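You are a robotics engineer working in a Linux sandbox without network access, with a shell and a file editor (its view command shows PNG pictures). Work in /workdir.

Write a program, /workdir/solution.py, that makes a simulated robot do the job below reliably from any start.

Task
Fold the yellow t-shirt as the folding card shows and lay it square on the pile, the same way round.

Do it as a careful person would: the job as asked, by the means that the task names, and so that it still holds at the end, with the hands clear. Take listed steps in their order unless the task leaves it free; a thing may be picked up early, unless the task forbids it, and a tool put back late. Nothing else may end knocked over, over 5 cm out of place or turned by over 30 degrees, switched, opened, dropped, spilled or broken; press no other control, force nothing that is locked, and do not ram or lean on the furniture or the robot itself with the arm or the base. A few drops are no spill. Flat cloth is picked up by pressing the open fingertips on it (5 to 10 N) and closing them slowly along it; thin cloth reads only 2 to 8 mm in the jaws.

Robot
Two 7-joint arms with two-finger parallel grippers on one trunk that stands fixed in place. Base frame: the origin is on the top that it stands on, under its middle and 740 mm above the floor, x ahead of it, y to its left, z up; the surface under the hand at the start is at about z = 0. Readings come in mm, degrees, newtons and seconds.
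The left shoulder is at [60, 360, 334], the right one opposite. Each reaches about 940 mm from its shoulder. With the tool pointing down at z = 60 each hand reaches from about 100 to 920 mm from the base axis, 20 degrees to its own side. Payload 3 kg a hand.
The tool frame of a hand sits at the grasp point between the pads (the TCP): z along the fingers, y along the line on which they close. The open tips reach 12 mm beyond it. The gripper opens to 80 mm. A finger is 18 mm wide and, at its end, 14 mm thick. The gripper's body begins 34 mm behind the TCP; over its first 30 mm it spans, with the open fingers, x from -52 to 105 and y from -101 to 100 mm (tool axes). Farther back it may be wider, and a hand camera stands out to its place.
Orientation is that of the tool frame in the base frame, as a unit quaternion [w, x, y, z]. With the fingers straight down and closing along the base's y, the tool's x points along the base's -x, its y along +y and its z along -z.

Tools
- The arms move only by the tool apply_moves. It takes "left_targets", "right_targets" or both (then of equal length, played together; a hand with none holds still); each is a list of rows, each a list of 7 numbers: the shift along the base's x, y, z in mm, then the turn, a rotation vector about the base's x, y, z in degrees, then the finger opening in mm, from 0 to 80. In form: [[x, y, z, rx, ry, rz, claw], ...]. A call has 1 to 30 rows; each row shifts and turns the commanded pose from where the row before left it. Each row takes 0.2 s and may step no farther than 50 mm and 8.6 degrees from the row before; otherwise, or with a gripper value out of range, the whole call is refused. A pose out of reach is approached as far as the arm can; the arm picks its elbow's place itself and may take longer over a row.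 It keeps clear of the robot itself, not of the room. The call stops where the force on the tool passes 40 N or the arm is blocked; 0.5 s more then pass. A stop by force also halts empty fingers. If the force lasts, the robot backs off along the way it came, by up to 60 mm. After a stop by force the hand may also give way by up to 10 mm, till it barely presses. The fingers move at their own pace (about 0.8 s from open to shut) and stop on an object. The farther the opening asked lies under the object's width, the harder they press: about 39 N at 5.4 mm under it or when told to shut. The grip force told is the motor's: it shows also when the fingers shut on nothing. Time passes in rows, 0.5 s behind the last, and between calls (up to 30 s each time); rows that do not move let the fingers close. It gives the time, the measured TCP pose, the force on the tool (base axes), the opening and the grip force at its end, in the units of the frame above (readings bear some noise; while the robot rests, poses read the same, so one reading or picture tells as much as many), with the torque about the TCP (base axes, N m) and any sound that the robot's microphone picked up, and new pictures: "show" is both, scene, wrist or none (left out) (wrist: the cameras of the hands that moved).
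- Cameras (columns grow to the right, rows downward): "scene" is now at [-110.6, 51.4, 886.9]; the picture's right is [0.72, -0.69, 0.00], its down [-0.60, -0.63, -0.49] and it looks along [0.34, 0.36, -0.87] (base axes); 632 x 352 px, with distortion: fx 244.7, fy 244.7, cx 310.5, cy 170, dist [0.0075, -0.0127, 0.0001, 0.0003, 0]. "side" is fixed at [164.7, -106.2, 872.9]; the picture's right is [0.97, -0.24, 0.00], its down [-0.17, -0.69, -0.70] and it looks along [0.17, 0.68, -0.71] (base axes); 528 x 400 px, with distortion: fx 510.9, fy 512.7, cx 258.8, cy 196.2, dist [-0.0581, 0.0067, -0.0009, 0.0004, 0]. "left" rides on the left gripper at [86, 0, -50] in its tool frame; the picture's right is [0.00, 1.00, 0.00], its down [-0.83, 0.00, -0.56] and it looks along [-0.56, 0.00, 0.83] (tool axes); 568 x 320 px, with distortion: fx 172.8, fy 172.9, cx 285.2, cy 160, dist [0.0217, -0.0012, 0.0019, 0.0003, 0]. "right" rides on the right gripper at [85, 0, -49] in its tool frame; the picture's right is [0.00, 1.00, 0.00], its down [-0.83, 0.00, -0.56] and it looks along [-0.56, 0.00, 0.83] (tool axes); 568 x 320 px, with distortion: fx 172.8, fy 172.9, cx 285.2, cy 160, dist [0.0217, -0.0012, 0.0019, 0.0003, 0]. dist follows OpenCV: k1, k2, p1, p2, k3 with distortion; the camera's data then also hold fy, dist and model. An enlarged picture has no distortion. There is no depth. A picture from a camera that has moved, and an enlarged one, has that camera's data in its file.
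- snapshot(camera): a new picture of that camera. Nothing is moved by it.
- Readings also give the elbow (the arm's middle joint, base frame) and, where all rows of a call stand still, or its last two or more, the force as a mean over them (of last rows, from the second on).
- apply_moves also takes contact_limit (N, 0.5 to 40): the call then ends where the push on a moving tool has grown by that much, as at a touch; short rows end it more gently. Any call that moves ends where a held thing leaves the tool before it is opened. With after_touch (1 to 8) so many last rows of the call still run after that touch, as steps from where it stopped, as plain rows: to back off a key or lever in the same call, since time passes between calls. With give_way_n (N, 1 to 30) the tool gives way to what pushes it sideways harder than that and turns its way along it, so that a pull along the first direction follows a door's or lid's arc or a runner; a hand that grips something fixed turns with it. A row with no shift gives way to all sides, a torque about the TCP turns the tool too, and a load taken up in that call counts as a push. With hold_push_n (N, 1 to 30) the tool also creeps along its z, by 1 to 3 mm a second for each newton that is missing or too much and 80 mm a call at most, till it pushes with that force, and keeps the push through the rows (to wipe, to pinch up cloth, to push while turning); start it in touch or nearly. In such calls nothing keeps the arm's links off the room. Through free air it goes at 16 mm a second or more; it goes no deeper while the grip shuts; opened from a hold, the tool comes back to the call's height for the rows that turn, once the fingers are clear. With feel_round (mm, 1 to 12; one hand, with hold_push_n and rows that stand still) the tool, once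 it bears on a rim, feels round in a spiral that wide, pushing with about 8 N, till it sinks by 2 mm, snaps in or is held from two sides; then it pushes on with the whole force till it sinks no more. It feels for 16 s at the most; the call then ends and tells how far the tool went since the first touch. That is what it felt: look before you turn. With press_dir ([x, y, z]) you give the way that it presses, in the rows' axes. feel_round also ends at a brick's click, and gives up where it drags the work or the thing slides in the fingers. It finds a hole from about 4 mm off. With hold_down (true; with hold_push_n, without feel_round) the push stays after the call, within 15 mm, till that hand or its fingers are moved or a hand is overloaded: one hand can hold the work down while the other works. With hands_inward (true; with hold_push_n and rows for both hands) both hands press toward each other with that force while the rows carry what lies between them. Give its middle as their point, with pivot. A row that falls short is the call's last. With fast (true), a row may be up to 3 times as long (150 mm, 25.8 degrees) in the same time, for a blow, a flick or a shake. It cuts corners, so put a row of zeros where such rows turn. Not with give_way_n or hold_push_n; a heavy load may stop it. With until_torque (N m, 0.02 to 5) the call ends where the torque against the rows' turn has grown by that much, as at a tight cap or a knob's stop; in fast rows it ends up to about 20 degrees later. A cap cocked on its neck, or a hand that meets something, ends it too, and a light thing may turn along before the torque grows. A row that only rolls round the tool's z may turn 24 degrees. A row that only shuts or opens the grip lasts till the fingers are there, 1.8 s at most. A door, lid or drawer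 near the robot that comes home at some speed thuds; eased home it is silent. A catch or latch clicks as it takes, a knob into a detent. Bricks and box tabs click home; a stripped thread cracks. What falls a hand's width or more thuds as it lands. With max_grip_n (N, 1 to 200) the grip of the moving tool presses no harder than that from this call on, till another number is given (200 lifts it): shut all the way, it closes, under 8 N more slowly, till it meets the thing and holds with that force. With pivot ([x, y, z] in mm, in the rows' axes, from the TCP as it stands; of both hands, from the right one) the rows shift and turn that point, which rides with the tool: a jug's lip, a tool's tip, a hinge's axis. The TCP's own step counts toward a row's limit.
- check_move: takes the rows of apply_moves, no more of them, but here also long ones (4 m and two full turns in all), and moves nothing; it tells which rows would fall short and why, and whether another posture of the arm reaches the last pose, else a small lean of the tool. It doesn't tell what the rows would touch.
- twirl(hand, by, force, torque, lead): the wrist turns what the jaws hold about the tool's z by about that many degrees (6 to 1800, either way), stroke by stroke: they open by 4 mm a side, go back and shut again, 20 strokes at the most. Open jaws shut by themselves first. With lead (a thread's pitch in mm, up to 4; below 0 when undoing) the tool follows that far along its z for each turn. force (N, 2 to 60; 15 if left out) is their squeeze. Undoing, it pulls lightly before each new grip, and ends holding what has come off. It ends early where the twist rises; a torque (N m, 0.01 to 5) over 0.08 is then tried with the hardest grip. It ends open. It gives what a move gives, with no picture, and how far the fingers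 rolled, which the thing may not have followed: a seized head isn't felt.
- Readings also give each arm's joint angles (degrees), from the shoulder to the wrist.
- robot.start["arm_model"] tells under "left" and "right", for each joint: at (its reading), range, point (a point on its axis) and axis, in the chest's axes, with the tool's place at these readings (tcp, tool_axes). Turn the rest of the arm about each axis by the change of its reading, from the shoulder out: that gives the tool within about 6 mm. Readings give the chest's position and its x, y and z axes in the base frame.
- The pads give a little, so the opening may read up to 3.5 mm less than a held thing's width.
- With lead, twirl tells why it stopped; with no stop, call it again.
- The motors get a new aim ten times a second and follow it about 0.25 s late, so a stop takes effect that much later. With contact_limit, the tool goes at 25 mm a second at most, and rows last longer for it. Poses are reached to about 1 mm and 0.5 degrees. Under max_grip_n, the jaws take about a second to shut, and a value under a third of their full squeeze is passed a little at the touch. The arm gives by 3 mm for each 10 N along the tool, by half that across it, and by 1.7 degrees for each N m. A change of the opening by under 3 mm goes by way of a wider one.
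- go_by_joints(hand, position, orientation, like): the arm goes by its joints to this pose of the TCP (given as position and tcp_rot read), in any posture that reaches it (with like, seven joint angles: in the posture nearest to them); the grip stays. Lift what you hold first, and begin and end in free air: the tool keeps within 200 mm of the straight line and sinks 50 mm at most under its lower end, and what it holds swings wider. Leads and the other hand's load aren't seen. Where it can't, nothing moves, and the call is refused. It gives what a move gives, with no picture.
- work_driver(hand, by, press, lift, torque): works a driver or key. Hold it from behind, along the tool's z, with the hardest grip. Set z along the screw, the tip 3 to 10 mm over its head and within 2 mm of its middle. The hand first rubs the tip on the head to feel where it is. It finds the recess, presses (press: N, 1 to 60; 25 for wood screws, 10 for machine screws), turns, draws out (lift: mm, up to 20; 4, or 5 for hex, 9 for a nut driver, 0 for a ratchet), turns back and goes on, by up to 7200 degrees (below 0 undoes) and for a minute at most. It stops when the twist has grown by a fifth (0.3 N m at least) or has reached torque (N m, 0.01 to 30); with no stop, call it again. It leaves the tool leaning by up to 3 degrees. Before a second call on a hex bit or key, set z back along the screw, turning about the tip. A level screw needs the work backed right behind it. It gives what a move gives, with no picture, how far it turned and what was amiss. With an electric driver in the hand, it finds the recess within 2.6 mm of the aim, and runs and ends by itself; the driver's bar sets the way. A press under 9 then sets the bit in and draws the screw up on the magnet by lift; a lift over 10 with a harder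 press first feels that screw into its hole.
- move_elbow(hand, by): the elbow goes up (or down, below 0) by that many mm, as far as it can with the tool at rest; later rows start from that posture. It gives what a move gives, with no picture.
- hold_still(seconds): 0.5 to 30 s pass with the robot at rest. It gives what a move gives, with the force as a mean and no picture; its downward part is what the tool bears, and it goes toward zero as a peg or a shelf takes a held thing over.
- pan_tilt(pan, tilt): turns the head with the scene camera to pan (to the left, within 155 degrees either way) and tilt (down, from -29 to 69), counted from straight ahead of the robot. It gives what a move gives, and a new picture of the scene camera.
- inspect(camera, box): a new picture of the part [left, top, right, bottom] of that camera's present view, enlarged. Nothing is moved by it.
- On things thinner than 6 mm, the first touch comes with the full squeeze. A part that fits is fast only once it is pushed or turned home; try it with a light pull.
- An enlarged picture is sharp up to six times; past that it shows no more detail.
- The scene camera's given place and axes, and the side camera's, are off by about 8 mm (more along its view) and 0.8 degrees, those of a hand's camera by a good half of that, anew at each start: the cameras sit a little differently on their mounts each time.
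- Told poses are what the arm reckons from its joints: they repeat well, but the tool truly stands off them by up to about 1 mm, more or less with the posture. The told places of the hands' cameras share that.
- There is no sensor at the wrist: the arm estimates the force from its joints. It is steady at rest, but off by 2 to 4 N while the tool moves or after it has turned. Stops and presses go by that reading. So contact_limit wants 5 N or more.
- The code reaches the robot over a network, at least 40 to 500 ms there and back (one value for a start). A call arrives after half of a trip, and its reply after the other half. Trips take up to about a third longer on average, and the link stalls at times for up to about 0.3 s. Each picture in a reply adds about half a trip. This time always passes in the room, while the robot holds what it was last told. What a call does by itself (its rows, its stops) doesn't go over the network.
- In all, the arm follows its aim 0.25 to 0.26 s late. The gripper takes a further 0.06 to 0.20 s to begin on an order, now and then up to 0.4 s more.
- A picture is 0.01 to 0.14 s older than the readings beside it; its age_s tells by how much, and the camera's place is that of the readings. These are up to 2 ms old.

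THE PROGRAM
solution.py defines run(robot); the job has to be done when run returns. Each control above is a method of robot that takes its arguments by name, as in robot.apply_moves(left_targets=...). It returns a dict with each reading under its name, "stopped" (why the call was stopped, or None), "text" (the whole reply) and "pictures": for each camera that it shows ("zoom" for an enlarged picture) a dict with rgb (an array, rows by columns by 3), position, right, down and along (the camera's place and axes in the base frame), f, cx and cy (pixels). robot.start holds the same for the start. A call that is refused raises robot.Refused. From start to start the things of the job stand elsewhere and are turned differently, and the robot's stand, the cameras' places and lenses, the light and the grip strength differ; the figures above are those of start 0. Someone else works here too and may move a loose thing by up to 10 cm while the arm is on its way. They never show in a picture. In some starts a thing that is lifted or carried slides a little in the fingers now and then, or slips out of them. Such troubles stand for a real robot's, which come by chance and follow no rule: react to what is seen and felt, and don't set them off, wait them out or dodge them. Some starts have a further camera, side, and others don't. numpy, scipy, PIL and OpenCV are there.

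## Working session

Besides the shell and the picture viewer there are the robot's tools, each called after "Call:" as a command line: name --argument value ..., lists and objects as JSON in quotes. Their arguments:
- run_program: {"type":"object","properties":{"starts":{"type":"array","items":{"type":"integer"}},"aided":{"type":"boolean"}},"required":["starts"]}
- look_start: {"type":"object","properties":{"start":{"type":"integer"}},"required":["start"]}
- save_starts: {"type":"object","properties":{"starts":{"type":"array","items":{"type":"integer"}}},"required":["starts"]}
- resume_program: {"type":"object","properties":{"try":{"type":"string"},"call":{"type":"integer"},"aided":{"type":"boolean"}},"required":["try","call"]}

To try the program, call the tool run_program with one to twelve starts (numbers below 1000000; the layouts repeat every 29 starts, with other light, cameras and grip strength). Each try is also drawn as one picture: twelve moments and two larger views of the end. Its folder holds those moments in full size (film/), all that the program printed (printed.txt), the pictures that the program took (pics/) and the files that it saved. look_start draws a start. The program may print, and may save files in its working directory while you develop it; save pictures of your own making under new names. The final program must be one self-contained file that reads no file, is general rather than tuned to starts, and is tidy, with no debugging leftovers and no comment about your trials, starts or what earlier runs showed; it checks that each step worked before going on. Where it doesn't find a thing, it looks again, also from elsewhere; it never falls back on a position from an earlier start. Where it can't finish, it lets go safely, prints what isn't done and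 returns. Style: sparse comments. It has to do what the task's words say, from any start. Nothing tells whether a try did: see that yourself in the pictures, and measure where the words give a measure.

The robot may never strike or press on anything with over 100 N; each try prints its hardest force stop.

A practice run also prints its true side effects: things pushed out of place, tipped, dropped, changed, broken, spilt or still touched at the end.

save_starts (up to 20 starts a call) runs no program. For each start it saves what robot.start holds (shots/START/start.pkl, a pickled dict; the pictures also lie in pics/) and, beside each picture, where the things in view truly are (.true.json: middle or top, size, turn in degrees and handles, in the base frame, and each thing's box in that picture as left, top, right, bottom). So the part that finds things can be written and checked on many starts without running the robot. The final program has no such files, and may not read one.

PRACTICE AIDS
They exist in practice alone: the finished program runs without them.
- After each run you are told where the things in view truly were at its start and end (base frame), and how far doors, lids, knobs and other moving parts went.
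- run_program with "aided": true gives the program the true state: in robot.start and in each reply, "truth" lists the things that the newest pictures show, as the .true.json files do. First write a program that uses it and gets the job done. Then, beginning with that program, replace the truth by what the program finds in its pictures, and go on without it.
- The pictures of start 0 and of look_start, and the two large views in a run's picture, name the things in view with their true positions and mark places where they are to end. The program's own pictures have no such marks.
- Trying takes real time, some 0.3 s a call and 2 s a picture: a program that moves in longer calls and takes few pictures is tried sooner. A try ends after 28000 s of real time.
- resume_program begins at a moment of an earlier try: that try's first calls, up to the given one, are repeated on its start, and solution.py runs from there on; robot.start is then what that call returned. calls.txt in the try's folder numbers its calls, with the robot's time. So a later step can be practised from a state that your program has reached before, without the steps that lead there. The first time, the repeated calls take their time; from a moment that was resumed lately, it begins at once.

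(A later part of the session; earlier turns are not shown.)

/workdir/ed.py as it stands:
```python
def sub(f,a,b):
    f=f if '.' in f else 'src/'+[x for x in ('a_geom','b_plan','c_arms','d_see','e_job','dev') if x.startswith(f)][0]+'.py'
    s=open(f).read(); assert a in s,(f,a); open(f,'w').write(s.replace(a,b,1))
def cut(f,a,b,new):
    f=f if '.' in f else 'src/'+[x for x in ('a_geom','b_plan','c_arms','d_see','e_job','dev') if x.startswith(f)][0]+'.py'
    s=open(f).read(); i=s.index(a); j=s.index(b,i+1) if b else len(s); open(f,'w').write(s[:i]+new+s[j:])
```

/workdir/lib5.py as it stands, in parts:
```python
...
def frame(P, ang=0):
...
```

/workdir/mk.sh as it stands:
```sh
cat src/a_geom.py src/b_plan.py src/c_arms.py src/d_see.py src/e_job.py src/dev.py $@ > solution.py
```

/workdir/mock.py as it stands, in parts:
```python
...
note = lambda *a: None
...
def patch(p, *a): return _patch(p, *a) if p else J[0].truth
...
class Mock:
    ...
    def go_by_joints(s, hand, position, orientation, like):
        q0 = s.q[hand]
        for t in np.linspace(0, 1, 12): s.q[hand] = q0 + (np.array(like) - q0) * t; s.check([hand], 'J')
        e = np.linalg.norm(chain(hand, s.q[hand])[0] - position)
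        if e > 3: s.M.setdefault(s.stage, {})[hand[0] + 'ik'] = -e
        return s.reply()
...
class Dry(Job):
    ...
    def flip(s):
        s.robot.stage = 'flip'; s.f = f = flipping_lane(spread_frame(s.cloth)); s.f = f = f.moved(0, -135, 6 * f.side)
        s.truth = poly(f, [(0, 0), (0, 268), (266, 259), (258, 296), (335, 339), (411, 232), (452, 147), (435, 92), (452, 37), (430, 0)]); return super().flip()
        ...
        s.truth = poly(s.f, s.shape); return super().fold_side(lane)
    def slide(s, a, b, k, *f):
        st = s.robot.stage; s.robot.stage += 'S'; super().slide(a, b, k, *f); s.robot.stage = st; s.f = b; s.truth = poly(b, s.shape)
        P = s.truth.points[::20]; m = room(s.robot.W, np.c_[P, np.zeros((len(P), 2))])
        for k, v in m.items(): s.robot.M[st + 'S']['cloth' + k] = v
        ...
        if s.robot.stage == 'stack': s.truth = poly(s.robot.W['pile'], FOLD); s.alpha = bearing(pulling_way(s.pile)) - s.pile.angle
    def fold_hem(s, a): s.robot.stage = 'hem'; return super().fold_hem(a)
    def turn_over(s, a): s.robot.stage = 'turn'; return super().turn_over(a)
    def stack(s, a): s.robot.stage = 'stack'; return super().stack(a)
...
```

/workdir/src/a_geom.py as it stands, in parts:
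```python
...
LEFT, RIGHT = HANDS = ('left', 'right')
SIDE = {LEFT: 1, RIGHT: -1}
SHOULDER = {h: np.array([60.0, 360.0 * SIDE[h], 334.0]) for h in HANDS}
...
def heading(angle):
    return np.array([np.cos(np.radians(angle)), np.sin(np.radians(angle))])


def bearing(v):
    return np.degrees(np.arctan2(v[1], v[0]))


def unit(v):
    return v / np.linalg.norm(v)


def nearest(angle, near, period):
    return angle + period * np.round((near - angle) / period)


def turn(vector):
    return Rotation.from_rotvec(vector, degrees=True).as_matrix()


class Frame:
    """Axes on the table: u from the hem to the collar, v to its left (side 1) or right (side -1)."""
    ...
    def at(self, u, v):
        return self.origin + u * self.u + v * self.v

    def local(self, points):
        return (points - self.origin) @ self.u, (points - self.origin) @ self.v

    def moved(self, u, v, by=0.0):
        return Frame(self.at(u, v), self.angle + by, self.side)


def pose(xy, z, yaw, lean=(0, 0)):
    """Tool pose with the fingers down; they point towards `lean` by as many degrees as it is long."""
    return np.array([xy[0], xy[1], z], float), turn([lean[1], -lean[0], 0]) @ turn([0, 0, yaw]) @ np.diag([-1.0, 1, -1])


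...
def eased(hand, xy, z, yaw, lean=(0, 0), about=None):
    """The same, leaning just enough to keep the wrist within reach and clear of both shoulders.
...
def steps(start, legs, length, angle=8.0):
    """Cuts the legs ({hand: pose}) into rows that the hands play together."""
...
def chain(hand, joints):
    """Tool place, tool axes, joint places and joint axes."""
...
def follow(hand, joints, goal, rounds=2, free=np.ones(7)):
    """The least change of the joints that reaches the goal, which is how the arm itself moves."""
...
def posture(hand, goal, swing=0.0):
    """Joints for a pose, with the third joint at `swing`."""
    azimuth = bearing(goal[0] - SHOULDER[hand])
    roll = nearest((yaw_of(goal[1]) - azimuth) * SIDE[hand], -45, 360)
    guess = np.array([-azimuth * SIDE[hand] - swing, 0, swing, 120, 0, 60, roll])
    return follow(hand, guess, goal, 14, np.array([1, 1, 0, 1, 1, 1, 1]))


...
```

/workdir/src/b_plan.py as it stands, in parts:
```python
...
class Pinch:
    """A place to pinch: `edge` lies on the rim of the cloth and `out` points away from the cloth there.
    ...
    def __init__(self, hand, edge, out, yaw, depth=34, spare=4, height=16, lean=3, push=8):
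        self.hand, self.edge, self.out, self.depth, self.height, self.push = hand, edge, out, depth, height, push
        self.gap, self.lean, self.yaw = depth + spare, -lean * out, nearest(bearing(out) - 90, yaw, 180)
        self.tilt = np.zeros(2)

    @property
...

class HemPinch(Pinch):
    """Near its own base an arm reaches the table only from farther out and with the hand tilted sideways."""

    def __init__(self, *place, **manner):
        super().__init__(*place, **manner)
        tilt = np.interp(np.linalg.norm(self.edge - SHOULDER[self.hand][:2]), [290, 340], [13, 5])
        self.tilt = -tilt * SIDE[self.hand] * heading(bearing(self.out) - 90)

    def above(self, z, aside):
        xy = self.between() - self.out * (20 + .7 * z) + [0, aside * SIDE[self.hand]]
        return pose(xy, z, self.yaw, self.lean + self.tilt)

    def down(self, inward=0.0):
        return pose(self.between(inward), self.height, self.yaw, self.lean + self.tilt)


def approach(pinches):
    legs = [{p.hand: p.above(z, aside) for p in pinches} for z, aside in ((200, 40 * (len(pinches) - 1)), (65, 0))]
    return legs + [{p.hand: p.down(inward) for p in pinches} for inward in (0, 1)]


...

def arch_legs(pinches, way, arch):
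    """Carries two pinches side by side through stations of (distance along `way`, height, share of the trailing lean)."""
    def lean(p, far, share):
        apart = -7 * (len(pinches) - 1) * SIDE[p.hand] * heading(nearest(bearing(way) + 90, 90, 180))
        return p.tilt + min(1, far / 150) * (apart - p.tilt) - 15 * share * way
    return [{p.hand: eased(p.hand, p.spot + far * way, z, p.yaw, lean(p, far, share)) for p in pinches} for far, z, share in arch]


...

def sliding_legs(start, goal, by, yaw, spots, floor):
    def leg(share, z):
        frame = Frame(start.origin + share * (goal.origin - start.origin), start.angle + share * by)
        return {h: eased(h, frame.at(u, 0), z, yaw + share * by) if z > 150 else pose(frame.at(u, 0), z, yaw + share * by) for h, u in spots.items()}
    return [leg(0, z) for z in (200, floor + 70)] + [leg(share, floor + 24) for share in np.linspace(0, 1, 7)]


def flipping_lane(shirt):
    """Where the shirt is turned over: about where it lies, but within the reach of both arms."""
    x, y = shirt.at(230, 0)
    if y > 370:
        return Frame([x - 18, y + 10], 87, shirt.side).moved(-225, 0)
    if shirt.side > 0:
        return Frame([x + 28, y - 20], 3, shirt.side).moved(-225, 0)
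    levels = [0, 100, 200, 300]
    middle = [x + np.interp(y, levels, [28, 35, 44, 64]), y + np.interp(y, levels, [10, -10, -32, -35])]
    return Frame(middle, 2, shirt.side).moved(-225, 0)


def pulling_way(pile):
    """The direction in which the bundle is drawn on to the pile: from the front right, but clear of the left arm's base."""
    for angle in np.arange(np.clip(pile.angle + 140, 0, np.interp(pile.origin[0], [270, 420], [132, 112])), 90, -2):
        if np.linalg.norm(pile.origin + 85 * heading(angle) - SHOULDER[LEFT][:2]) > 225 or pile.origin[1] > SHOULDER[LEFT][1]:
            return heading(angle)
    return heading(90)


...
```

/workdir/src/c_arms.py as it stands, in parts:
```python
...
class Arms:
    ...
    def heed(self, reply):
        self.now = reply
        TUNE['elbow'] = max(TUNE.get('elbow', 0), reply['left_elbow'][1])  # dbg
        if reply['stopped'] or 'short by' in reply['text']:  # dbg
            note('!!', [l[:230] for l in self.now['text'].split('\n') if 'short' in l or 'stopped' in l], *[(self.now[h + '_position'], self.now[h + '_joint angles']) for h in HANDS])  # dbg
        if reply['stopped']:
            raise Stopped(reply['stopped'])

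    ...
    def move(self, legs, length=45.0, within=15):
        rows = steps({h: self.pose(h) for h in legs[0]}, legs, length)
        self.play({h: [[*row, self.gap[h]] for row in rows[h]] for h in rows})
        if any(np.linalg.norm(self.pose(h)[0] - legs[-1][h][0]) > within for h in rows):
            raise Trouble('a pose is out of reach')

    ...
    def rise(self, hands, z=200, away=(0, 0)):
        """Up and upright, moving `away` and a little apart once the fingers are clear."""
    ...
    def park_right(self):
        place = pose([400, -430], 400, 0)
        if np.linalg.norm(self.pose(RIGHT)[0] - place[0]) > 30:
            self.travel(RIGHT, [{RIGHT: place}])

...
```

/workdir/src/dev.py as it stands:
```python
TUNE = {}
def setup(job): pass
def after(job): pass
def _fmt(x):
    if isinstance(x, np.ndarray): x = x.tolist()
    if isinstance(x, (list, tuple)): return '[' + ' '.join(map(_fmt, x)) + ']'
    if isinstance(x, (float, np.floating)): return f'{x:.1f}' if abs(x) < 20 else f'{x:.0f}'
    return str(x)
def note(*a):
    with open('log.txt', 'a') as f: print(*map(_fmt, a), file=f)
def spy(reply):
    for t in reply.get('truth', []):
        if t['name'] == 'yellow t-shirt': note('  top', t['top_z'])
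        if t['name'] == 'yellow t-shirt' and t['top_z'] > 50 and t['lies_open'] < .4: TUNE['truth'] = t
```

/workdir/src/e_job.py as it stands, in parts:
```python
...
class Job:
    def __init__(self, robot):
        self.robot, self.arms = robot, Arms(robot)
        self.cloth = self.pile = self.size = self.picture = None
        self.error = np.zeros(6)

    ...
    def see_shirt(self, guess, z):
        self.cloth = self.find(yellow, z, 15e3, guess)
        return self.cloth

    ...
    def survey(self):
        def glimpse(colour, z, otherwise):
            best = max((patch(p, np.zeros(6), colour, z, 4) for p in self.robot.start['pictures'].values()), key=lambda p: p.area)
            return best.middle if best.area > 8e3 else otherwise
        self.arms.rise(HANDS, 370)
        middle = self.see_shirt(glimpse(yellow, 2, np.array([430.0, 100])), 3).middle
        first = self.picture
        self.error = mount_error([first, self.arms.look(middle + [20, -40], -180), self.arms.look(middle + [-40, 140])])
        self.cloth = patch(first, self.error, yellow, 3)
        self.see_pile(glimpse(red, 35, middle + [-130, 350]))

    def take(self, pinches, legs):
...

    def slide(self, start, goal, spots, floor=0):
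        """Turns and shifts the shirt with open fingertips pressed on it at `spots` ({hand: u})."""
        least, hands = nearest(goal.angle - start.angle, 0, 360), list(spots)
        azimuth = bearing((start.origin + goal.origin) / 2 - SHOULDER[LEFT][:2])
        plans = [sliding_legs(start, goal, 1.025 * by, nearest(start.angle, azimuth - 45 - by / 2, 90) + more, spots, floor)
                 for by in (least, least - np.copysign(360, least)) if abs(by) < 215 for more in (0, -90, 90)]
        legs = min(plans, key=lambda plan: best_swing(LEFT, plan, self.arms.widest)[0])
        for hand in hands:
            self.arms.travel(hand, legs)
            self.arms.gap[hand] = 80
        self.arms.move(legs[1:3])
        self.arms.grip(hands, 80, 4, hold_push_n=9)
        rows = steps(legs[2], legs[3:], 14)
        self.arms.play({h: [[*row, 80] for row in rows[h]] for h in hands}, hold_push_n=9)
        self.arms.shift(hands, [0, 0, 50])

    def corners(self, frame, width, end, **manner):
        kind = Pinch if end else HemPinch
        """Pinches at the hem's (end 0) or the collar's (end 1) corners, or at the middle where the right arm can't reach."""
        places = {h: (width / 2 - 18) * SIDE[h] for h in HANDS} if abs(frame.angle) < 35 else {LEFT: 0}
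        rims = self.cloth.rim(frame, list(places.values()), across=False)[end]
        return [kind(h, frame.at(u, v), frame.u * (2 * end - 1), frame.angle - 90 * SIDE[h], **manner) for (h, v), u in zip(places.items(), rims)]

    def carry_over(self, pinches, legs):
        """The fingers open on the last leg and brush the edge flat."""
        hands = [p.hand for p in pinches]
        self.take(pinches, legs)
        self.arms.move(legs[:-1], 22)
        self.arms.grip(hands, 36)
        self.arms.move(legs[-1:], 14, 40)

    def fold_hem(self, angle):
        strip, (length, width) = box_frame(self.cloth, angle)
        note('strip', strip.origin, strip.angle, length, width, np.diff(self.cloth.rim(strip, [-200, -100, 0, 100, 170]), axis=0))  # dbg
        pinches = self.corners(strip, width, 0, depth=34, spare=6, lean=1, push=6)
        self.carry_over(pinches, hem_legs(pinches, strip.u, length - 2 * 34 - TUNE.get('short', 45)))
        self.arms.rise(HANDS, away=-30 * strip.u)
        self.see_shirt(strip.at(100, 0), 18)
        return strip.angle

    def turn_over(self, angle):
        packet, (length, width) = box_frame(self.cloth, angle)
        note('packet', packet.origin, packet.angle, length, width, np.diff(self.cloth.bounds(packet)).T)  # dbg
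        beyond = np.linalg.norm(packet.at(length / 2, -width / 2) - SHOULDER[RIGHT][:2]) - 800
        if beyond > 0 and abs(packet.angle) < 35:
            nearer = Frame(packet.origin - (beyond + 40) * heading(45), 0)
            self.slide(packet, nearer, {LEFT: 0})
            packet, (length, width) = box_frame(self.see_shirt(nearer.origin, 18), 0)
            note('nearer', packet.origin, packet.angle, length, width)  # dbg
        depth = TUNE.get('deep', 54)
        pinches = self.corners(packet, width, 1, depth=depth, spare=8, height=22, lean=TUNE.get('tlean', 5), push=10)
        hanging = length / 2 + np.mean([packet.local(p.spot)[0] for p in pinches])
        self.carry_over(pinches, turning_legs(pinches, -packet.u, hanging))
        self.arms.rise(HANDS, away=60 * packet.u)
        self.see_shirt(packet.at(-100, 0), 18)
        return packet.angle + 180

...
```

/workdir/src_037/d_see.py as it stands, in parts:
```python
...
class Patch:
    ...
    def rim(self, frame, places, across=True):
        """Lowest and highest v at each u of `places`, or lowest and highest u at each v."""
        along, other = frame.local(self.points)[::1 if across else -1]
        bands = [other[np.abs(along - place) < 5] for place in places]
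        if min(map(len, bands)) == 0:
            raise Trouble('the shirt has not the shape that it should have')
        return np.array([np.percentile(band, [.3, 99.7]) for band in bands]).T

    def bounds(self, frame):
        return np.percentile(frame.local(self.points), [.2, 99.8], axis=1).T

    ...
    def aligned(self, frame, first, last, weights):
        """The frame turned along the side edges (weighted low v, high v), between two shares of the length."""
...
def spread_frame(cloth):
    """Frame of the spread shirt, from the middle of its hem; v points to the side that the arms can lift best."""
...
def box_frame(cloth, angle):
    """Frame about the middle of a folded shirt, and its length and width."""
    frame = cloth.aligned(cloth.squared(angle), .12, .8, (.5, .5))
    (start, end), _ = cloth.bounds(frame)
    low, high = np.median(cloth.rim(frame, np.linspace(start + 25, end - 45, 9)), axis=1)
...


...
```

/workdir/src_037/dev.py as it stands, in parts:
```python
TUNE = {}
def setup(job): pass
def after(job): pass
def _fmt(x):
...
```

View /workdir/pics/s.png

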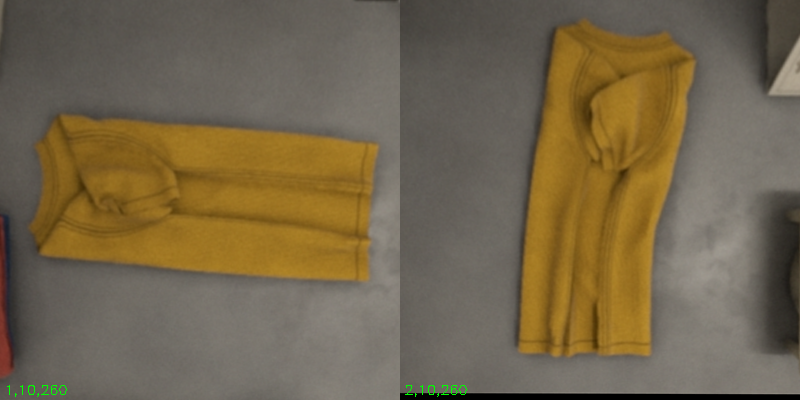

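```bash
cd /workdir && python - <<'E'
from ed import *
cut('b','class HemPinch','def approach','')
sub('b',"        self.tilt = np.zeros(2)\n","")
cut('b','def arch_legs','def sliding_legs','''def arch_legs(pinches, ways, arch):
    """Carries two pinches side by side through stations of (distance along their ways, height, trailing lean)."""
    legs = []
    for far, z, lean in arch:
        legs.append({})
        for p, way in zip(pinches, ways):
            apart = SIDE[p.hand] * heading(nearest(bearing(way) + 90, 90, 180)) * min(7, far / 15)
            legs[-1][p.hand] = eased(p.hand, p.spot + far * way, z, p.yaw, -lean * unit(way) - apart)
    return legs


def hem_legs(pinches, goals):
    far = np.mean([np.linalg.norm(goal - p.spot) for p, goal in zip(pinches, goals)])
    lean, z, brush = TUNE.get('hem', (15, 50, 45))
    return arch_legs(pinches, [(goal - p.spot) / far for p, goal in zip(pinches, goals)],
                     [(12, 55, 0), (70, 115, 2), (.47 * far, .5 * far, 5), (far - 100, 125, .6 * lean), (far - 50, 88, .9 * lean), (far, z, lean), (far + brush, z - 5, lean)])


def turning_legs(pinches, way, hanging):
    """Lifts the open end till the packet stands on its fold, and lays it down on its other face."""
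    far = hanging + TUNE.get('taut', 45)
    lean, z, brush = TUNE.get('turn', (15, 50, 50))
    return arch_legs(pinches, [way] * 2, [(0, 60, 0), (0, 130, 0), (5, hanging + 20, 0), (55, hanging + 5, .2 * lean), (.55 * far, .8 * hanging, .5 * lean),
                                          (far - 50, 85, .8 * lean), (far, z, lean), (far + brush, z - 5, lean)])


''')
sub('b',"[28, 35, 44, 64]), y + np.interp(y, levels, [10, -10, -32, -35])","[28, 46, 40, 46]), y + np.interp(y, levels, [10, -10, -25, -45])")
sub('b',"Frame([x + 28, y - 20], 3, shirt.side)","Frame([x + 36, y + 5], 3, shirt.side)")
sub('b',"def pulling_way",'''def folding_place(home):
    """The hem's place nearest to the shirt's first one at which the left hand still gets down beside its base."""
    if home[1] > 370:
        return Frame(home + [-172, 14], -22)
    y = max(165, home[1] - 108)
    return Frame([min(home[0] - 148, 46 + np.sqrt(268 ** 2 - (y - 285) ** 2)), y], 0)


def pulling_way''')
cut('e','    def corners','    def carry_over','''    def corners(self, frame, end, **manner):
        """Pinches at the corners of the hem (end 0) or of the shoulders (end 1)."""
        way = frame.u * (2 * end - 1)
        sides = self.cloth.rim(frame, [self.cloth.bounds(frame)[0, end] - (2 * end - 1) * 45])[:, 0]
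        places = sides.mean() + max(np.ptp(sides) / 2 - 18, 72) * np.array([1, -1])
        rims = self.cloth.rim(frame, places, across=False)[end]
        return [Pinch(h, frame.at(u, v), way, frame.angle - 90 * SIDE[h], **manner) for h, u, v in zip(HANDS, rims, places)]

''')
cut('e','    def fold_hem','    def turn_over','''    def fold_hem(self, angle):
        strip, (length, width) = box_frame(self.cloth, angle)
        note('strip', strip.origin, strip.angle, length, width, np.diff(self.cloth.rim(strip, [-200, -100, 0, 100, 170]), axis=0))  # dbg
        goal = folding_place(self.home).moved(length / 2, 0)
        for _ in range(2):
            if abs(strip.angle) < 35 and np.linalg.norm(strip.at(14 - length / 2, 75) - SHOULDER[LEFT][:2]) > 252:
                break
            self.slide(strip, goal, {LEFT: 0}, period=180)
            strip, (length, width) = box_frame(self.see_shirt(goal.origin, 10), goal.angle)
            note('slid', goal.local(strip.origin), strip.angle - goal.angle, length, width, np.diff(self.cloth.rim(strip, [-200, -100, 0, 100, 170]), axis=0))  # dbg
        depth = TUNE.get('hdeep', 34)
        pinches = self.corners(self.cloth.aligned(strip, .03, .45, (.5, .5)), 0, depth=depth, spare=6, lean=2, push=6)
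        upper = self.cloth.aligned(strip, .5, .92, (.5, .5))
        left, right = (p.edge for p in self.corners(upper, 1))
        middle, across = (left + right) / 2 - (TUNE.get('short', 48) + depth) * upper.u, np.linalg.norm(pinches[0].spot - pinches[1].spot)
        self.carry_over(pinches, hem_legs(pinches, [middle + SIDE[h] * across / 2 * upper.v for h in HANDS]))
        self.arms.rise(HANDS, away=-30 * strip.u)
        self.see_shirt(strip.at(100, 0), 18)
        return upper.angle

''')
sub('e',"if beyond > 0 and abs(packet.angle) < 35:","if beyond > 0:")
sub('e',"self.corners(packet, width, 1, depth","self.corners(packet, 1, depth")
sub('e',"TUNE.get('deep', 54)","TUNE.get('deep', 70)")
sub('e',"def slide(self, start, goal, spots, floor=0):","def slide(self, start, goal, spots, floor=0, period=90):")
sub('e',"azimuth - 45 - by / 2, 90) + more","azimuth - 45 - by / 2, period) + more")
sub('e',"for more in (0, -90, 90)]","for more in (0, -period, period)]")
sub('e',"        self.cloth = patch(first, self.error, yellow, 3)\n","        self.cloth = patch(first, self.error, yellow, 3)\n        self.home = spread_frame(self.cloth).at(230, 0)\n")
sub('e',"self.cloth = self.pile = self.size = self.picture = None","self.cloth = self.home = self.pile = self.size = self.picture = None")
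sub('mock.py',"def slide(s, a, b, k, *f):","def slide(s, a, b, k, *f, **o):")
sub('mock.py',"super().slide(a, b, k, *f);","super().slide(a, b, k, *f, **o);")
sub('mock.py',"s.f = f = f.moved(0, -135, 6 * f.side)","s.f = f = f.moved(0, -105, 1 * f.side)")
E
grep -n "^ *half\|^strip" runs/042_start{6,21,8,17,0}/log.txt | cut -c1-90; (echo 1 21 6 14 27 25 2 3 0 7 | xargs -n1 -P2 python mock.py) 2>&1 | tail -12
```

```text
runs/042_start6/log.txt:12:half [246 266] 3.1 435 [265 265 244] 310 336 collar 98
runs/042_start6/log.txt:15:strip [465 180] 4.2 425 194 [[191 197 195 190 179]]
runs/042_start21/log.txt:11:half [263 367] 1.0 446 [246 249 251] 326 338 collar 85
runs/042_start21/log.txt:14:strip [482 272] 1.0 435 191 [[192 191 189 191 188]]
runs/042_start8/log.txt:11:half [230 113] 0.8 446 [259 258 256] 325 335 collar 92
runs/042_start8/log.txt:14:strip [448 21] 0.2 434 187 [[180 187 191 189 188]]
runs/042_start17/log.txt:11:half [244 -239] 4.4 447 [263 262 256] 332 340 collar 94
runs/042_start17/log.txt:14:strip [454 -128] 4.2 434 187 [[182 188 189 185 182]]
runs/042_start0/log.txt:11:half [287 242] 85 445 [253 254 254] 328 339 collar 89
runs/042_start0/log.txt:14:strip [400 450] 86 432 185 [[179 185 187 184 184]]
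1 [  0. 300.] a 106 {'heml': 10, 'stackl': 9} flip armsJ=13 arms=8 | side lleaf=0 rfan=2 | hem arms=-16 lfront=-13 rleafJ=1 rleaf=-18 rfront=-8 | turn rleafJ=4 rfan=-16 rleaf=-31
21 [  0. 300.] a 140 {'heml': 10, 'stackl': 9} flip armsJ=13 arms=8 | side lleaf=0 rfan=2 | hem arms=-16 lfront=-13 rleafJ=1 rleaf=-18 rfront=-8 | turn rleafJ=4 rfan=-16 rleaf=-31
6 [  0. 200.] a 130 {'stackl': 9} flip rpole=14 | side lleaf=6 | hem arms=5 lfront=-12 rfront=-9 | turn lfrontJ=-2 rleafJ=14 rfrontJ=-10 lfront=-2 rfront=-2 | stack lreach=-9
14 [  0. 200.] a 127 {'stackl': 9} flip rpole=14 | side lleaf=6 | hem arms=5 lfront=-12 rfront=-9 | turn lfrontJ=-2 rleafJ=14 rfrontJ=-10 lcard=5 lfront=-2 rfront=-2 | stack lreach=-4
25 [  0. 100.] a 140 {'stackl': 9} side lleaf=1 | hem arms=-5 | stack lwall=-6
27 [  0. 200.] a 137 {'stackl': 9} flip rfan=13 | side lleaf=-10 rfan=2 | hem arms=-34 lfront=-12 rfront=-9 | turn lfrontJ=-2 rleafJ=14 rfrontJ=-10 lfront=-2 rfront=-2 | stack lreach=-22
3 [   0. -100.] a 96 {'stackl': 9} flip lwallJ=12 lpole=-7 rcard=3 lreach=-4 | side lpile=11 rcard=9 | hem arms=-1
2 [0. 0.] a 140 {'stackl': 9} hem lcard=0 | turn lcard=8 | stack lwall=-18
0 [  0. 450.] a 132 {'turnr': 11, 'stackl': 9} hem arms=-64 lfront=14 rleafJ=12 rbaseJ=5 rleaf=1 rbase=3 | turn arms=14 rleafJ=1 rfan=-17 rleaf=-14
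7 [-50. 450.] a 132 {'heml': 6, 'stackl': 9} flip rfan=11 | side rleafJ=6 rleaf=8 | hem lfront=-1 armsJ=12 rleafJ=-1 rbaseJ=-18 rleaf=-26 rbase=-37 | turn lfrontJ=11 rleafJ=-29 arms=-36 lfront=13 rleaf=-26
```

```bash
cd /workdir && cat > t4.py <<'E'
def trial(job, name, x0, y, tilt, yawL, like_sw, keep=0):
    A = job.arms; f = Frame([x0, y], 0); note('==', name, x0, y, tilt, yawL, like_sw, keep)
    def P(u, z, tl, tr, ln=0, aside=0):
        return {LEFT: pose(f.at(u, 75 + aside), z, -90 + yawL, (-ln, -tl)), RIGHT: pose(f.at(u, -75 - aside), z, 90, (-ln, tr))}
    hover = P(130, 150, tilt, 3, 0, 25)
    path = [P(60, 70, tilt, 3), P(14, 32, tilt, 0), P(14, 22, tilt, 0), P(34, 22, tilt, 0), P(50, 55, tilt, 3, keep), P(110, 115, max(tilt, 5), 5, keep), P(175, 150, max(tilt * .7, 7), 7, 8), P(280, 100, 7, 7, 12)]
    try:
        q = posture(LEFT, path[2][LEFT], like_sw)
        for g in (path[1], path[0], hover):
            p0 = chain(LEFT, q)[:2]
            for r in steps({LEFT: p0}, [{LEFT: g[LEFT]}], 8)[LEFT]:
                p0 = p0[0] + r[:3], turn(r[3:]) @ p0[1]; q = follow(LEFT, q, p0, 3)
        for h, like in ((LEFT, q), (RIGHT, posture(RIGHT, hover[RIGHT], 0))):
            A.heed(job.robot.go_by_joints(hand=h, position=hover[h][0].tolist(), like=like.tolist(), orientation=np.roll(Rotation.from_matrix(hover[h][1]).as_quat(), 1).tolist()))
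        note('hover', q, A.now['left_joint angles'])
        for i, g in enumerate(path):
            t = A.now['clock']; A.move([g], 25, 99)
            if i in (2, 3, 5, 7): note(i, A.now['left_joint angles'], np.linalg.norm(A.pose(LEFT)[0] - g[LEFT][0]), A.now['clock'] - t)
    except (Trouble, job.robot.Refused) as e: note('fail', e)
    try: A.move([P(200, 260, 7, 7, 0, 60)], 45, 300)
    except Trouble as e: note('fail2', e)
def run(robot):
    job = Job(robot); job.arms.widest = 600; job.arms.rise(HANDS, 370); job.arms.park_right()
    for a in [('swing', 272, 270, 0, 0, 50), ('swing', 255, 175, 0, 0, 48), ('swing', 272, 270, 0, 0, 40), ('tilt', 268, 275, 15, 15, 0, 10), ('tilt', 250, 180, 15, 15, 0, 10), ('tilt', 250, 180, 15, 0, -10, 15), ('tilt', 243, 104, 15, 15, 0, 10)]:
        trial(job, *a)
E
sh mk.sh t4.py
```

```text
(no output)
```

Call:
run_program --starts '[9]'

```text
start 9: the program ran to its end; ended at 129 s after 67 calls; force stops 0; side effects: none; picture: runs/044_start9/film.png
truly, at the start (base frame, mm): yellow t-shirt middle [436.0, 300.0, 2.0], its own corners (two of the hem, then the upper outer ends) [[193.0, 450.0, 2.0], [217.0, 118.0, 2.0], [568.0, 57.0, 3.0], [533.0, 560.0, 3.0]], the middle of its top edge [639.0, 315.0, 2.0], 100% lying open; folded red t-shirt middle [209.0, 610.0, 31.0], turned -78.0 degrees; folded blue t-shirt middle [220.0, 623.0, 10.0], turned -81.0 degrees; folding card middle [665.0, 731.0, 107.0], turned -99.0 degrees; small wire guard middle [350.0, -110.0, 77.0], turned -90.0 degrees; leaflet middle [689.0, -200.0, 133.0], turned -90.0 degrees; black thumb nut middle [436.0, -196.0, 70.0], turned -90.0 degrees; cracked propeller middle [350.0, -110.0, 40.0], turned -70.0 degrees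; exhaust fan middle [350.0, -110.0, 37.0], turned -90.0 degrees
truly, at the end (base frame, mm): yellow t-shirt middle [436.0, 300.0, 2.0], its own corners (two of the hem, then the upper outer ends) [[193.0, 450.0, 2.0], [217.0, 118.0, 2.0], [568.0, 57.0, 2.0], [533.0, 560.0, 2.0]], the middle of its top edge [639.0, 315.0, 2.0], 100% lying open; black thumb nut middle [271.0, -25.0, 70.0], turned -91.0 degrees; small wire guard middle [356.0, -112.0, 77.0], turned -91.0 degrees; cracked propeller middle [355.0, -112.0, 40.0], turned -71.0 degrees; exhaust fan middle [356.0, -112.0, 37.0], turned -91.0 degrees; leaflet middle [689.0, -200.0, 133.0], turned -90.0 degrees; folded red t-shirt middle [209.0, 610.0, 31.0], turned -78.0 degrees; folded blue t-shirt middle [220.0, 623.0, 10.0], turned -81.0 degrees
```

```bash
cd /workdir && cut -c1-220 $(ls -d runs/* | tail -1)/log.txt
```

```text
== swing 272 270 0 0 50 0
hover [11.9 -14.2 -15.6 166 -8.2 28 -86] [11.7 -14.2 -15.5 166 -8.6 27 -85]
!! [left hand out of reach, approached as far as the arm can: row 5 (row 5: the arm would meet the robot's body; short by 15.0 mm and 0.0 degrees)] [[341 348 81] [60 -9.0 -72 174 -43 12.1 -59]] [[333 194 69] [62 34 1.6 1
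!! [left hand out of reach, approached as far as the arm can: row 1 (row 1: the arm would meet the robot's body; short by 25.0 mm and 0.0 degrees)] [[342 348 81] [60 -9.1 -72 174 -43 12.2 -59]] [[317 194 57] [64 35 1.3 1
!! [left hand out of reach, approached as far as the arm can: row 1 (row 1: the arm would meet the robot's body; short by 20.0 mm and 0.0 degrees)] [[341 348 81] [60 -9.1 -72 174 -43 12.2 -59]] [[309 195 48] [64 36 1.4 1
2 [60 -9.1 -72 174 -43 12.2 -59] 81 1.1
!! [left hand out of reach, approached as far as the arm can: row 1 (row 1: the arm would meet the robot's body; short by 23.0 mm and 0.0 degrees)] [[341 348 81] [60 -9.1 -72 174 -43 12.2 -59]] [[308 195 40] [65 37 0.8 1
3 [60 -9.1 -72 174 -43 12.2 -59] 69 1.0
!! [left hand out of reach, approached as far as the arm can: row 1 (row 1: the arm would meet the robot's body; short by 16.0 mm and 0.0 degrees)] [[341 348 81] [60 -9.1 -72 174 -43 12.2 -59]] [[314 195 47] [64 36 1.6 1
5 [62 -19.6 -73 168 -37 24 -65] 0.7 1.6
7 [122 -35 -123 128 -30 49 -69] 0.4 1.8
== swing 255 175 0 0 48 0
hover [40 -16.5 -30 167 -17.2 28 -64] [38 -16.4 -28 167 -16.3 28 -64]
!! [left hand out of reach, approached as far as the arm can: row 1 (row 1: the arm would meet the other arm; short by 19.0 mm and 0.0 degrees) right hand out of reach, approached as far as the arm can: row 1 (row 1: the
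!! [left hand out of reach, approached as far as the arm can: row 1 (row 1: the arm would meet the other arm; short by 15.0 mm and 0.0 degrees) right hand out of reach, approached as far as the arm can: row 1 (row 1: the
fail stopped in row 1 (left hand): the arm was blocked (arm near the other arm); the commanded pose is now the measured one
== swing 272 270 0 0 40 0
hover [7.4 -14.0 -10.5 166 -5.5 27 -88] [7.6 -13.9 -10.7 166 -5.8 27 -87]
!! [left hand out of reach, approached as far as the arm can: row 5 (row 5: the arm would meet the robot's body; short by 15.0 mm and 0.0 degrees)] [[342 349 81] [61 -9.0 -72 174 -42 12.7 -60]] [[332 194 71] [62 33 1.7 1
!! [left hand out of reach, approached as far as the arm can: row 1 (row 1: the arm would meet the robot's body; short by 25.0 mm and 0.0 degrees)] [[342 349 81] [61 -9.0 -72 174 -42 12.8 -60]] [[316 195 58] [64 35 1.3 1
!! [left hand out of reach, approached as far as the arm can: row 1 (row 1: the arm would meet the robot's body; short by 20.0 mm and 0.0 degrees)] [[342 349 81] [60 -9.0 -72 174 -42 12.8 -60]] [[308 195 48] [64 36 1.3 1
2 [60 -9.0 -72 174 -42 12.8 -60] 82 1.0
!! [left hand out of reach, approached as far as the arm can: row 1 (row 1: the arm would meet the robot's body; short by 23.0 mm and 0.0 degrees)] [[342 349 81] [60 -9.0 -72 174 -42 12.8 -60]] [[308 195 40] [64 37 1.3 1
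3 [60 -9.0 -72 174 -42 12.8 -60] 69 1.0
!! [left hand out of reach, approached as far as the arm can: row 1 (row 1: the arm would meet the robot's body; short by 17.0 mm and 0.0 degrees)] [[342 349 81] [60 -9.0 -72 174 -42 12.8 -60]] [[315 195 48] [64 36 1.5 1
5 [61 -19.7 -72 168 -38 23 -65] 0.6 1.7
7 [122 -35 -123 129 -30 48 -70] 0.3 1.8
== tilt 268 275 15 15 0 10
hover [-3.0 -13.2 -2.9 165 27 33 -104] [-1.9 -13.2 -4.2 165 27 33 -104]
2 [5.2 11.2 5.1 169 99 14.0 -164] 0.5 1.8
3 [4.8 11.8 4.7 167 96 14.0 -161] 0.3 1.1
5 [100 31 -96 159 59 56 -123] 0.4 1.6
7 [128 -29 -130 130 -22 46 -61] 1.0 2.6
== tilt 250 180 15 15 0 10
hover [13.3 -16.0 -1.1 169 32 28 -92] [13.9 -16.0 -2.0 169 32 28 -91]
!! [right hand out of reach, approached as far as the arm can: row 1 (row 1: the arm would meet the other arm; short by 11.0 mm and 1.0 degrees)] [[294 255 58] [122 -22 -96 174 69 -8.8 -119]] [[303 105 65] [59 24 2.8 133
!! [left hand out of reach, approached as far as the arm can: row 1 (row 1: the arm would meet the other arm; short by 8.0 mm and 0.0 degrees) right hand out of reach, approached as far as the arm can: row 1 (row 1: the 
2 [125 -27 -100 174 69 -14.3 -121] 39 1.1
!! [left hand out of reach, approached as far as the arm can: row 1 (row 1: the arm would meet the other arm; short by 9.0 mm and 0.0 degrees) right hand out of reach, approached as far as the arm can: row 1 (row 1: the 
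3 [127 -31 -103 174 66 -17.6 -121] 23 1.0
5 [136 13.8 -117 163 50 40 -101] 1.1 1.6
7 [139 -27 -130 133 -17.5 42 -54] 1.1 1.8
== tilt 250 180 15 0 -10 15
hover [21 -16.3 -9.9 169 28 27 -103] [22 -16.4 -10.7 169 27 27 -103]
!! [right hand out of reach, approached as far as the arm can: row 1 (row 1: the arm would meet the other arm; short by 11.0 mm and 1.0 degrees)] [[296 255 58] [123 -21 -96 172 76 -7.1 -141]] [[303 106 65] [59 24 3.0 133
!! [left hand out of reach, approached as far as the arm can: row 1 (row 1: the arm would meet the other arm; short by 5.0 mm and 0.0 degrees) right hand out of reach, approached as far as the arm can: row 1 (row 1: the 
2 [125 -29 -100 174 69 -15.9 -137] 37 1.1
!! [left hand out of reach, approached as far as the arm can: row 1 (row 1: the arm would meet the other arm; short by 8.0 mm and 0.0 degrees) right hand out of reach, approached as far as the arm can: row 1 (row 1: the 
fail stopped in row 2 (left hand): the arm was blocked (arm near the other arm); the commanded pose is now the measured one
!! [left hand out of reach, approached as far as the arm can: row 1 (row 1: joint 4 at its end (1 is at the shoulder); short by 6.0 mm and 0.0 degrees)] [[307 262 75] [81 -5.9 -52 174 70 8.1 -131]] [[324 97 92] [56 20 3.
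== tilt 243 104 15 15 0 10
hover [28 -13.3 -2.1 167 35 23 -81] [29 -13.1 -2.7 167 34 23 -80]
2 [142 57 -68 170 121 62 -109] 0.7 1.1
3 [145 75 -67 169 124 78 -103] 0.3 1.5
!! [stopped in row 2 (left hand): the arm was blocked (arm near the robot's body); the commanded pose is now the measured one] [[284 178 36] [148 93 -68 169 124 98 -96]] [[286 29 36] [46 22 11.4 144 -1.9 15.3 -31]]
fail stopped in row 2 (left hand): the arm was blocked (arm near the robot's body); the commanded pose is now the measured one
!! [left hand out of reach, approached as far as the arm can: row 1 (row 1: the arm would meet the robot's body; short by 9.0 mm and 0.0 degrees)] [[302 185 61] [144 96 -74 169 118 102 -98]] [[308 19.1 68] [42 16.7 13.4 
```

```bash
cd /workdir && ls && wc -l src/* && cat mk.sh && cat src/a_geom.py
```

```text
b1.py
dv.py
e1.py
e10.py
e11.py
e12.py
e13.py
e14.py
e15.py
e16.py
e17.py
e18.py
e2.py
e3.py
e4.py
e5.py
e6.py
e7.py
e8.py
e9.py
ed.py
ids.py
k1.py
k2.py
kin.py
l2.sh
l3.sh
lay.py
lg.sh
lib0.py
lib1.py
lib2.py
lib3.py
lib4.py
lib5.py
lid.py
lv.sh
m2.py
mk.sh
mkids.py
mock.py
o1.py
o2.py
o3.py
o4.py
off.py
p1.py
pics
r1.py
rs.py
runs
sh.py
shots
solution.py
src
src_037
st.py
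start0
summ.py
t1.py
t2.py
t3.py
t4.py
v1.py
va.py
ve.py
vs.py
vv.py
vz.py
x1.py
x2.py
  157 src/a_geom.py
  154 src/b_plan.py
  122 src/c_arms.py
  129 src/d_see.py
   14 src/dev.py
  197 src/e_job.py
  773 total
cat src/a_geom.py src/b_plan.py src/c_arms.py src/d_see.py src/e_job.py src/dev.py $@ > solution.py
"""Fold the yellow t-shirt as on the card and lay it on the pile. Units: mm, degrees, newtons."""
from contextlib import suppress

import cv2
import numpy as np
from scipy.ndimage import gaussian_filter, map_coordinates
from scipy.optimize import least_squares
from scipy.spatial.transform import Rotation

LEFT, RIGHT = HANDS = ('left', 'right')
SIDE = {LEFT: 1, RIGHT: -1}
SHOULDER = {h: np.array([60.0, 360.0 * SIDE[h], 334.0]) for h in HANDS}
GIVE = .3  # mm that an arm gives for each newton along the tool


class Trouble(Exception):
    """A step did not work."""


class Stopped(Trouble):
    """The robot ended a move early."""


# ---------------------------------------------------------------- geometry

def heading(angle):
    return np.array([np.cos(np.radians(angle)), np.sin(np.radians(angle))])


def bearing(v):
    return np.degrees(np.arctan2(v[1], v[0]))


def unit(v):
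    return v / np.linalg.norm(v)


def nearest(angle, near, period):
    return angle + period * np.round((near - angle) / period)


def turn(vector):
    return Rotation.from_rotvec(vector, degrees=True).as_matrix()


class Frame:
    """Axes on the table: u from the hem to the collar, v to its left (side 1) or right (side -1)."""

    def __init__(self, origin, angle, side=1):
        self.origin, self.angle, self.side = np.array(origin, float), angle, side
        self.u, self.v = heading(angle), side * heading(angle + 90)

    def at(self, u, v):
        return self.origin + u * self.u + v * self.v

    def local(self, points):
        return (points - self.origin) @ self.u, (points - self.origin) @ self.v

    def moved(self, u, v, by=0.0):
        return Frame(self.at(u, v), self.angle + by, self.side)


def pose(xy, z, yaw, lean=(0, 0)):
    """Tool pose with the fingers down; they point towards `lean` by as many degrees as it is long."""
    return np.array([xy[0], xy[1], z], float), turn([lean[1], -lean[0], 0]) @ turn([0, 0, yaw]) @ np.diag([-1.0, 1, -1])


def yaw_of(axes):
    return bearing(axes[:, 1]) - 90


def eased(hand, xy, z, yaw, lean=(0, 0), about=None):
    """The same, leaning just enough to keep the wrist within reach and clear of both shoulders.

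    A pinch that closes along `about` leans as little as it can, and only so that both fingers stay level."""
    out, other = unit(xy - SHOULDER[hand][:2]), SHOULDER[hand] * [1, -1, 1]
    way = out if about is None else heading(nearest(bearing(about) + 90, bearing(out), 180))
    lean = np.array(lean, float)
    for _ in range(25):
        place, axes = pose(xy, z, yaw, lean)
        reach = place - 207 * axes[:, 2] - SHOULDER[hand]
        wrist = np.linalg.norm(reach + 88 * unit(np.cross(np.cross([0, 0, 1], reach), axes[:, 2])))
        if not (232 if about is None else 208) <= wrist <= 708:
            lean += 2 * way * np.sign(wrist - 470)
        elif about is None and np.linalg.norm(reach + SHOULDER[hand] - other) < 255:
            lean += 2 * unit(other[:2] - xy)
        else:
            break
    return place, axes


def steps(start, legs, length, angle=8.0):
    """Cuts the legs ({hand: pose}) into rows that the hands play together."""
    rows, now = {h: [] for h in start}, dict(start)
    for leg in legs:
        moves = {h: np.r_[leg[h][0] - now[h][0],
                          Rotation.from_matrix(leg[h][1] @ now[h][1].T).as_rotvec(degrees=True)] for h in rows}
        n = max(int(np.ceil(max(np.linalg.norm(m[:3]) / length, np.linalg.norm(m[3:]) / angle, 1))) for m in moves.values())
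        for h in rows:
            rows[h] += [moves[h] / n] * n
        now = leg
    return rows


# ---------------------------------------------------------------- arm model

LINKS = np.array([[0, 0, 0], [0, 0, 0], [0, 0, 316], [82.5, 0, 0], [-82.5, 0, 384], [0, 0, 0], [-88, 0, 107]])
LOWEST, HIGHEST = np.array([[-164, -99, -164, 6, -164, -33, -209], [164, 99, 164, 174, 164, 179, 119]])


def chain(hand, joints):
    """Tool place, tool axes, joint places and joint axes."""
    place, axes, points, hinges = SHOULDER[hand], np.eye(3), [], []
    for i, angle in enumerate(np.radians(joints)):
        place = place + axes @ LINKS[i]
        sign = 1 if i % 2 else -SIDE[hand]
        c, s = np.cos(angle), sign * np.sin(angle)
        points.append(place)
        hinges.append(axes[:, 1] if i % 2 else sign * axes[:, 2])
        axes = axes @ ([[c, 0, s], [0, 1, 0], [-s, 0, c]] if i % 2 else [[c, -s, 0], [s, c, 0], [0, 0, 1]])
    return place + 100 * axes[:, 2], axes, np.array(points), np.array(hinges)


def follow(hand, joints, goal, rounds=2, free=np.ones(7)):
    """The least change of the joints that reaches the goal, which is how the arm itself moves."""
    for _ in range(rounds):
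        place, axes, points, hinges = chain(hand, joints)
        error = np.r_[(goal[0] - place) / 300, Rotation.from_matrix(goal[1] @ axes.T).as_rotvec()]
        jacobian = np.vstack([np.cross(hinges, place - points).T / 300, hinges.T]) * free
        change = jacobian.T @ np.linalg.solve(jacobian @ jacobian.T + 1e-3 * np.eye(6), error)
        joints = joints + np.degrees(change) / max(1, 2 * np.abs(change).max())
    return joints


def posture(hand, goal, swing=0.0):
    """Joints for a pose, with the third joint at `swing`."""
    azimuth = bearing(goal[0] - SHOULDER[hand])
    roll = nearest((yaw_of(goal[1]) - azimuth) * SIDE[hand], -45, 360)
    guess = np.array([-azimuth * SIDE[hand] - swing, 0, swing, 120, 0, 60, roll])
    return follow(hand, guess, goal, 14, np.array([1, 1, 0, 1, 1, 1, 1]))


def best_swing(hand, legs, widest):
    """Cost and swing that best keep the elbow off the trunk and inside `widest`, and the joints off their ends."""
    place, axes = legs[-1][hand]
    legs = [{hand: leg[hand]} for leg in legs] + [{hand: eased(hand, place[:2], max(place[2], 200), yaw_of(axes))}] * (len(legs) > 1)

    def cost(swing):
        goal, joints, worst = legs[0][hand], posture(hand, legs[0][hand], swing), 0.0
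        for row in [np.zeros(6)] + steps(legs[0], legs[1:], 60, 20)[hand]:
            goal = goal[0] + row[:3], turn(row[3:]) @ goal[1]
            joints = follow(hand, joints, goal)
            elbow = chain(hand, joints)[2][3]
            worst = max(worst, elbow[1] - widest, 200 - np.linalg.norm(elbow[:2] - [-100, 0]),
                        12 * (3 - min((joints - LOWEST).min(), (HIGHEST - joints).min())))
        return worst + abs(swing) / 5
    return min((cost(swing), swing) for swing in range(-60, 61, 15))
```

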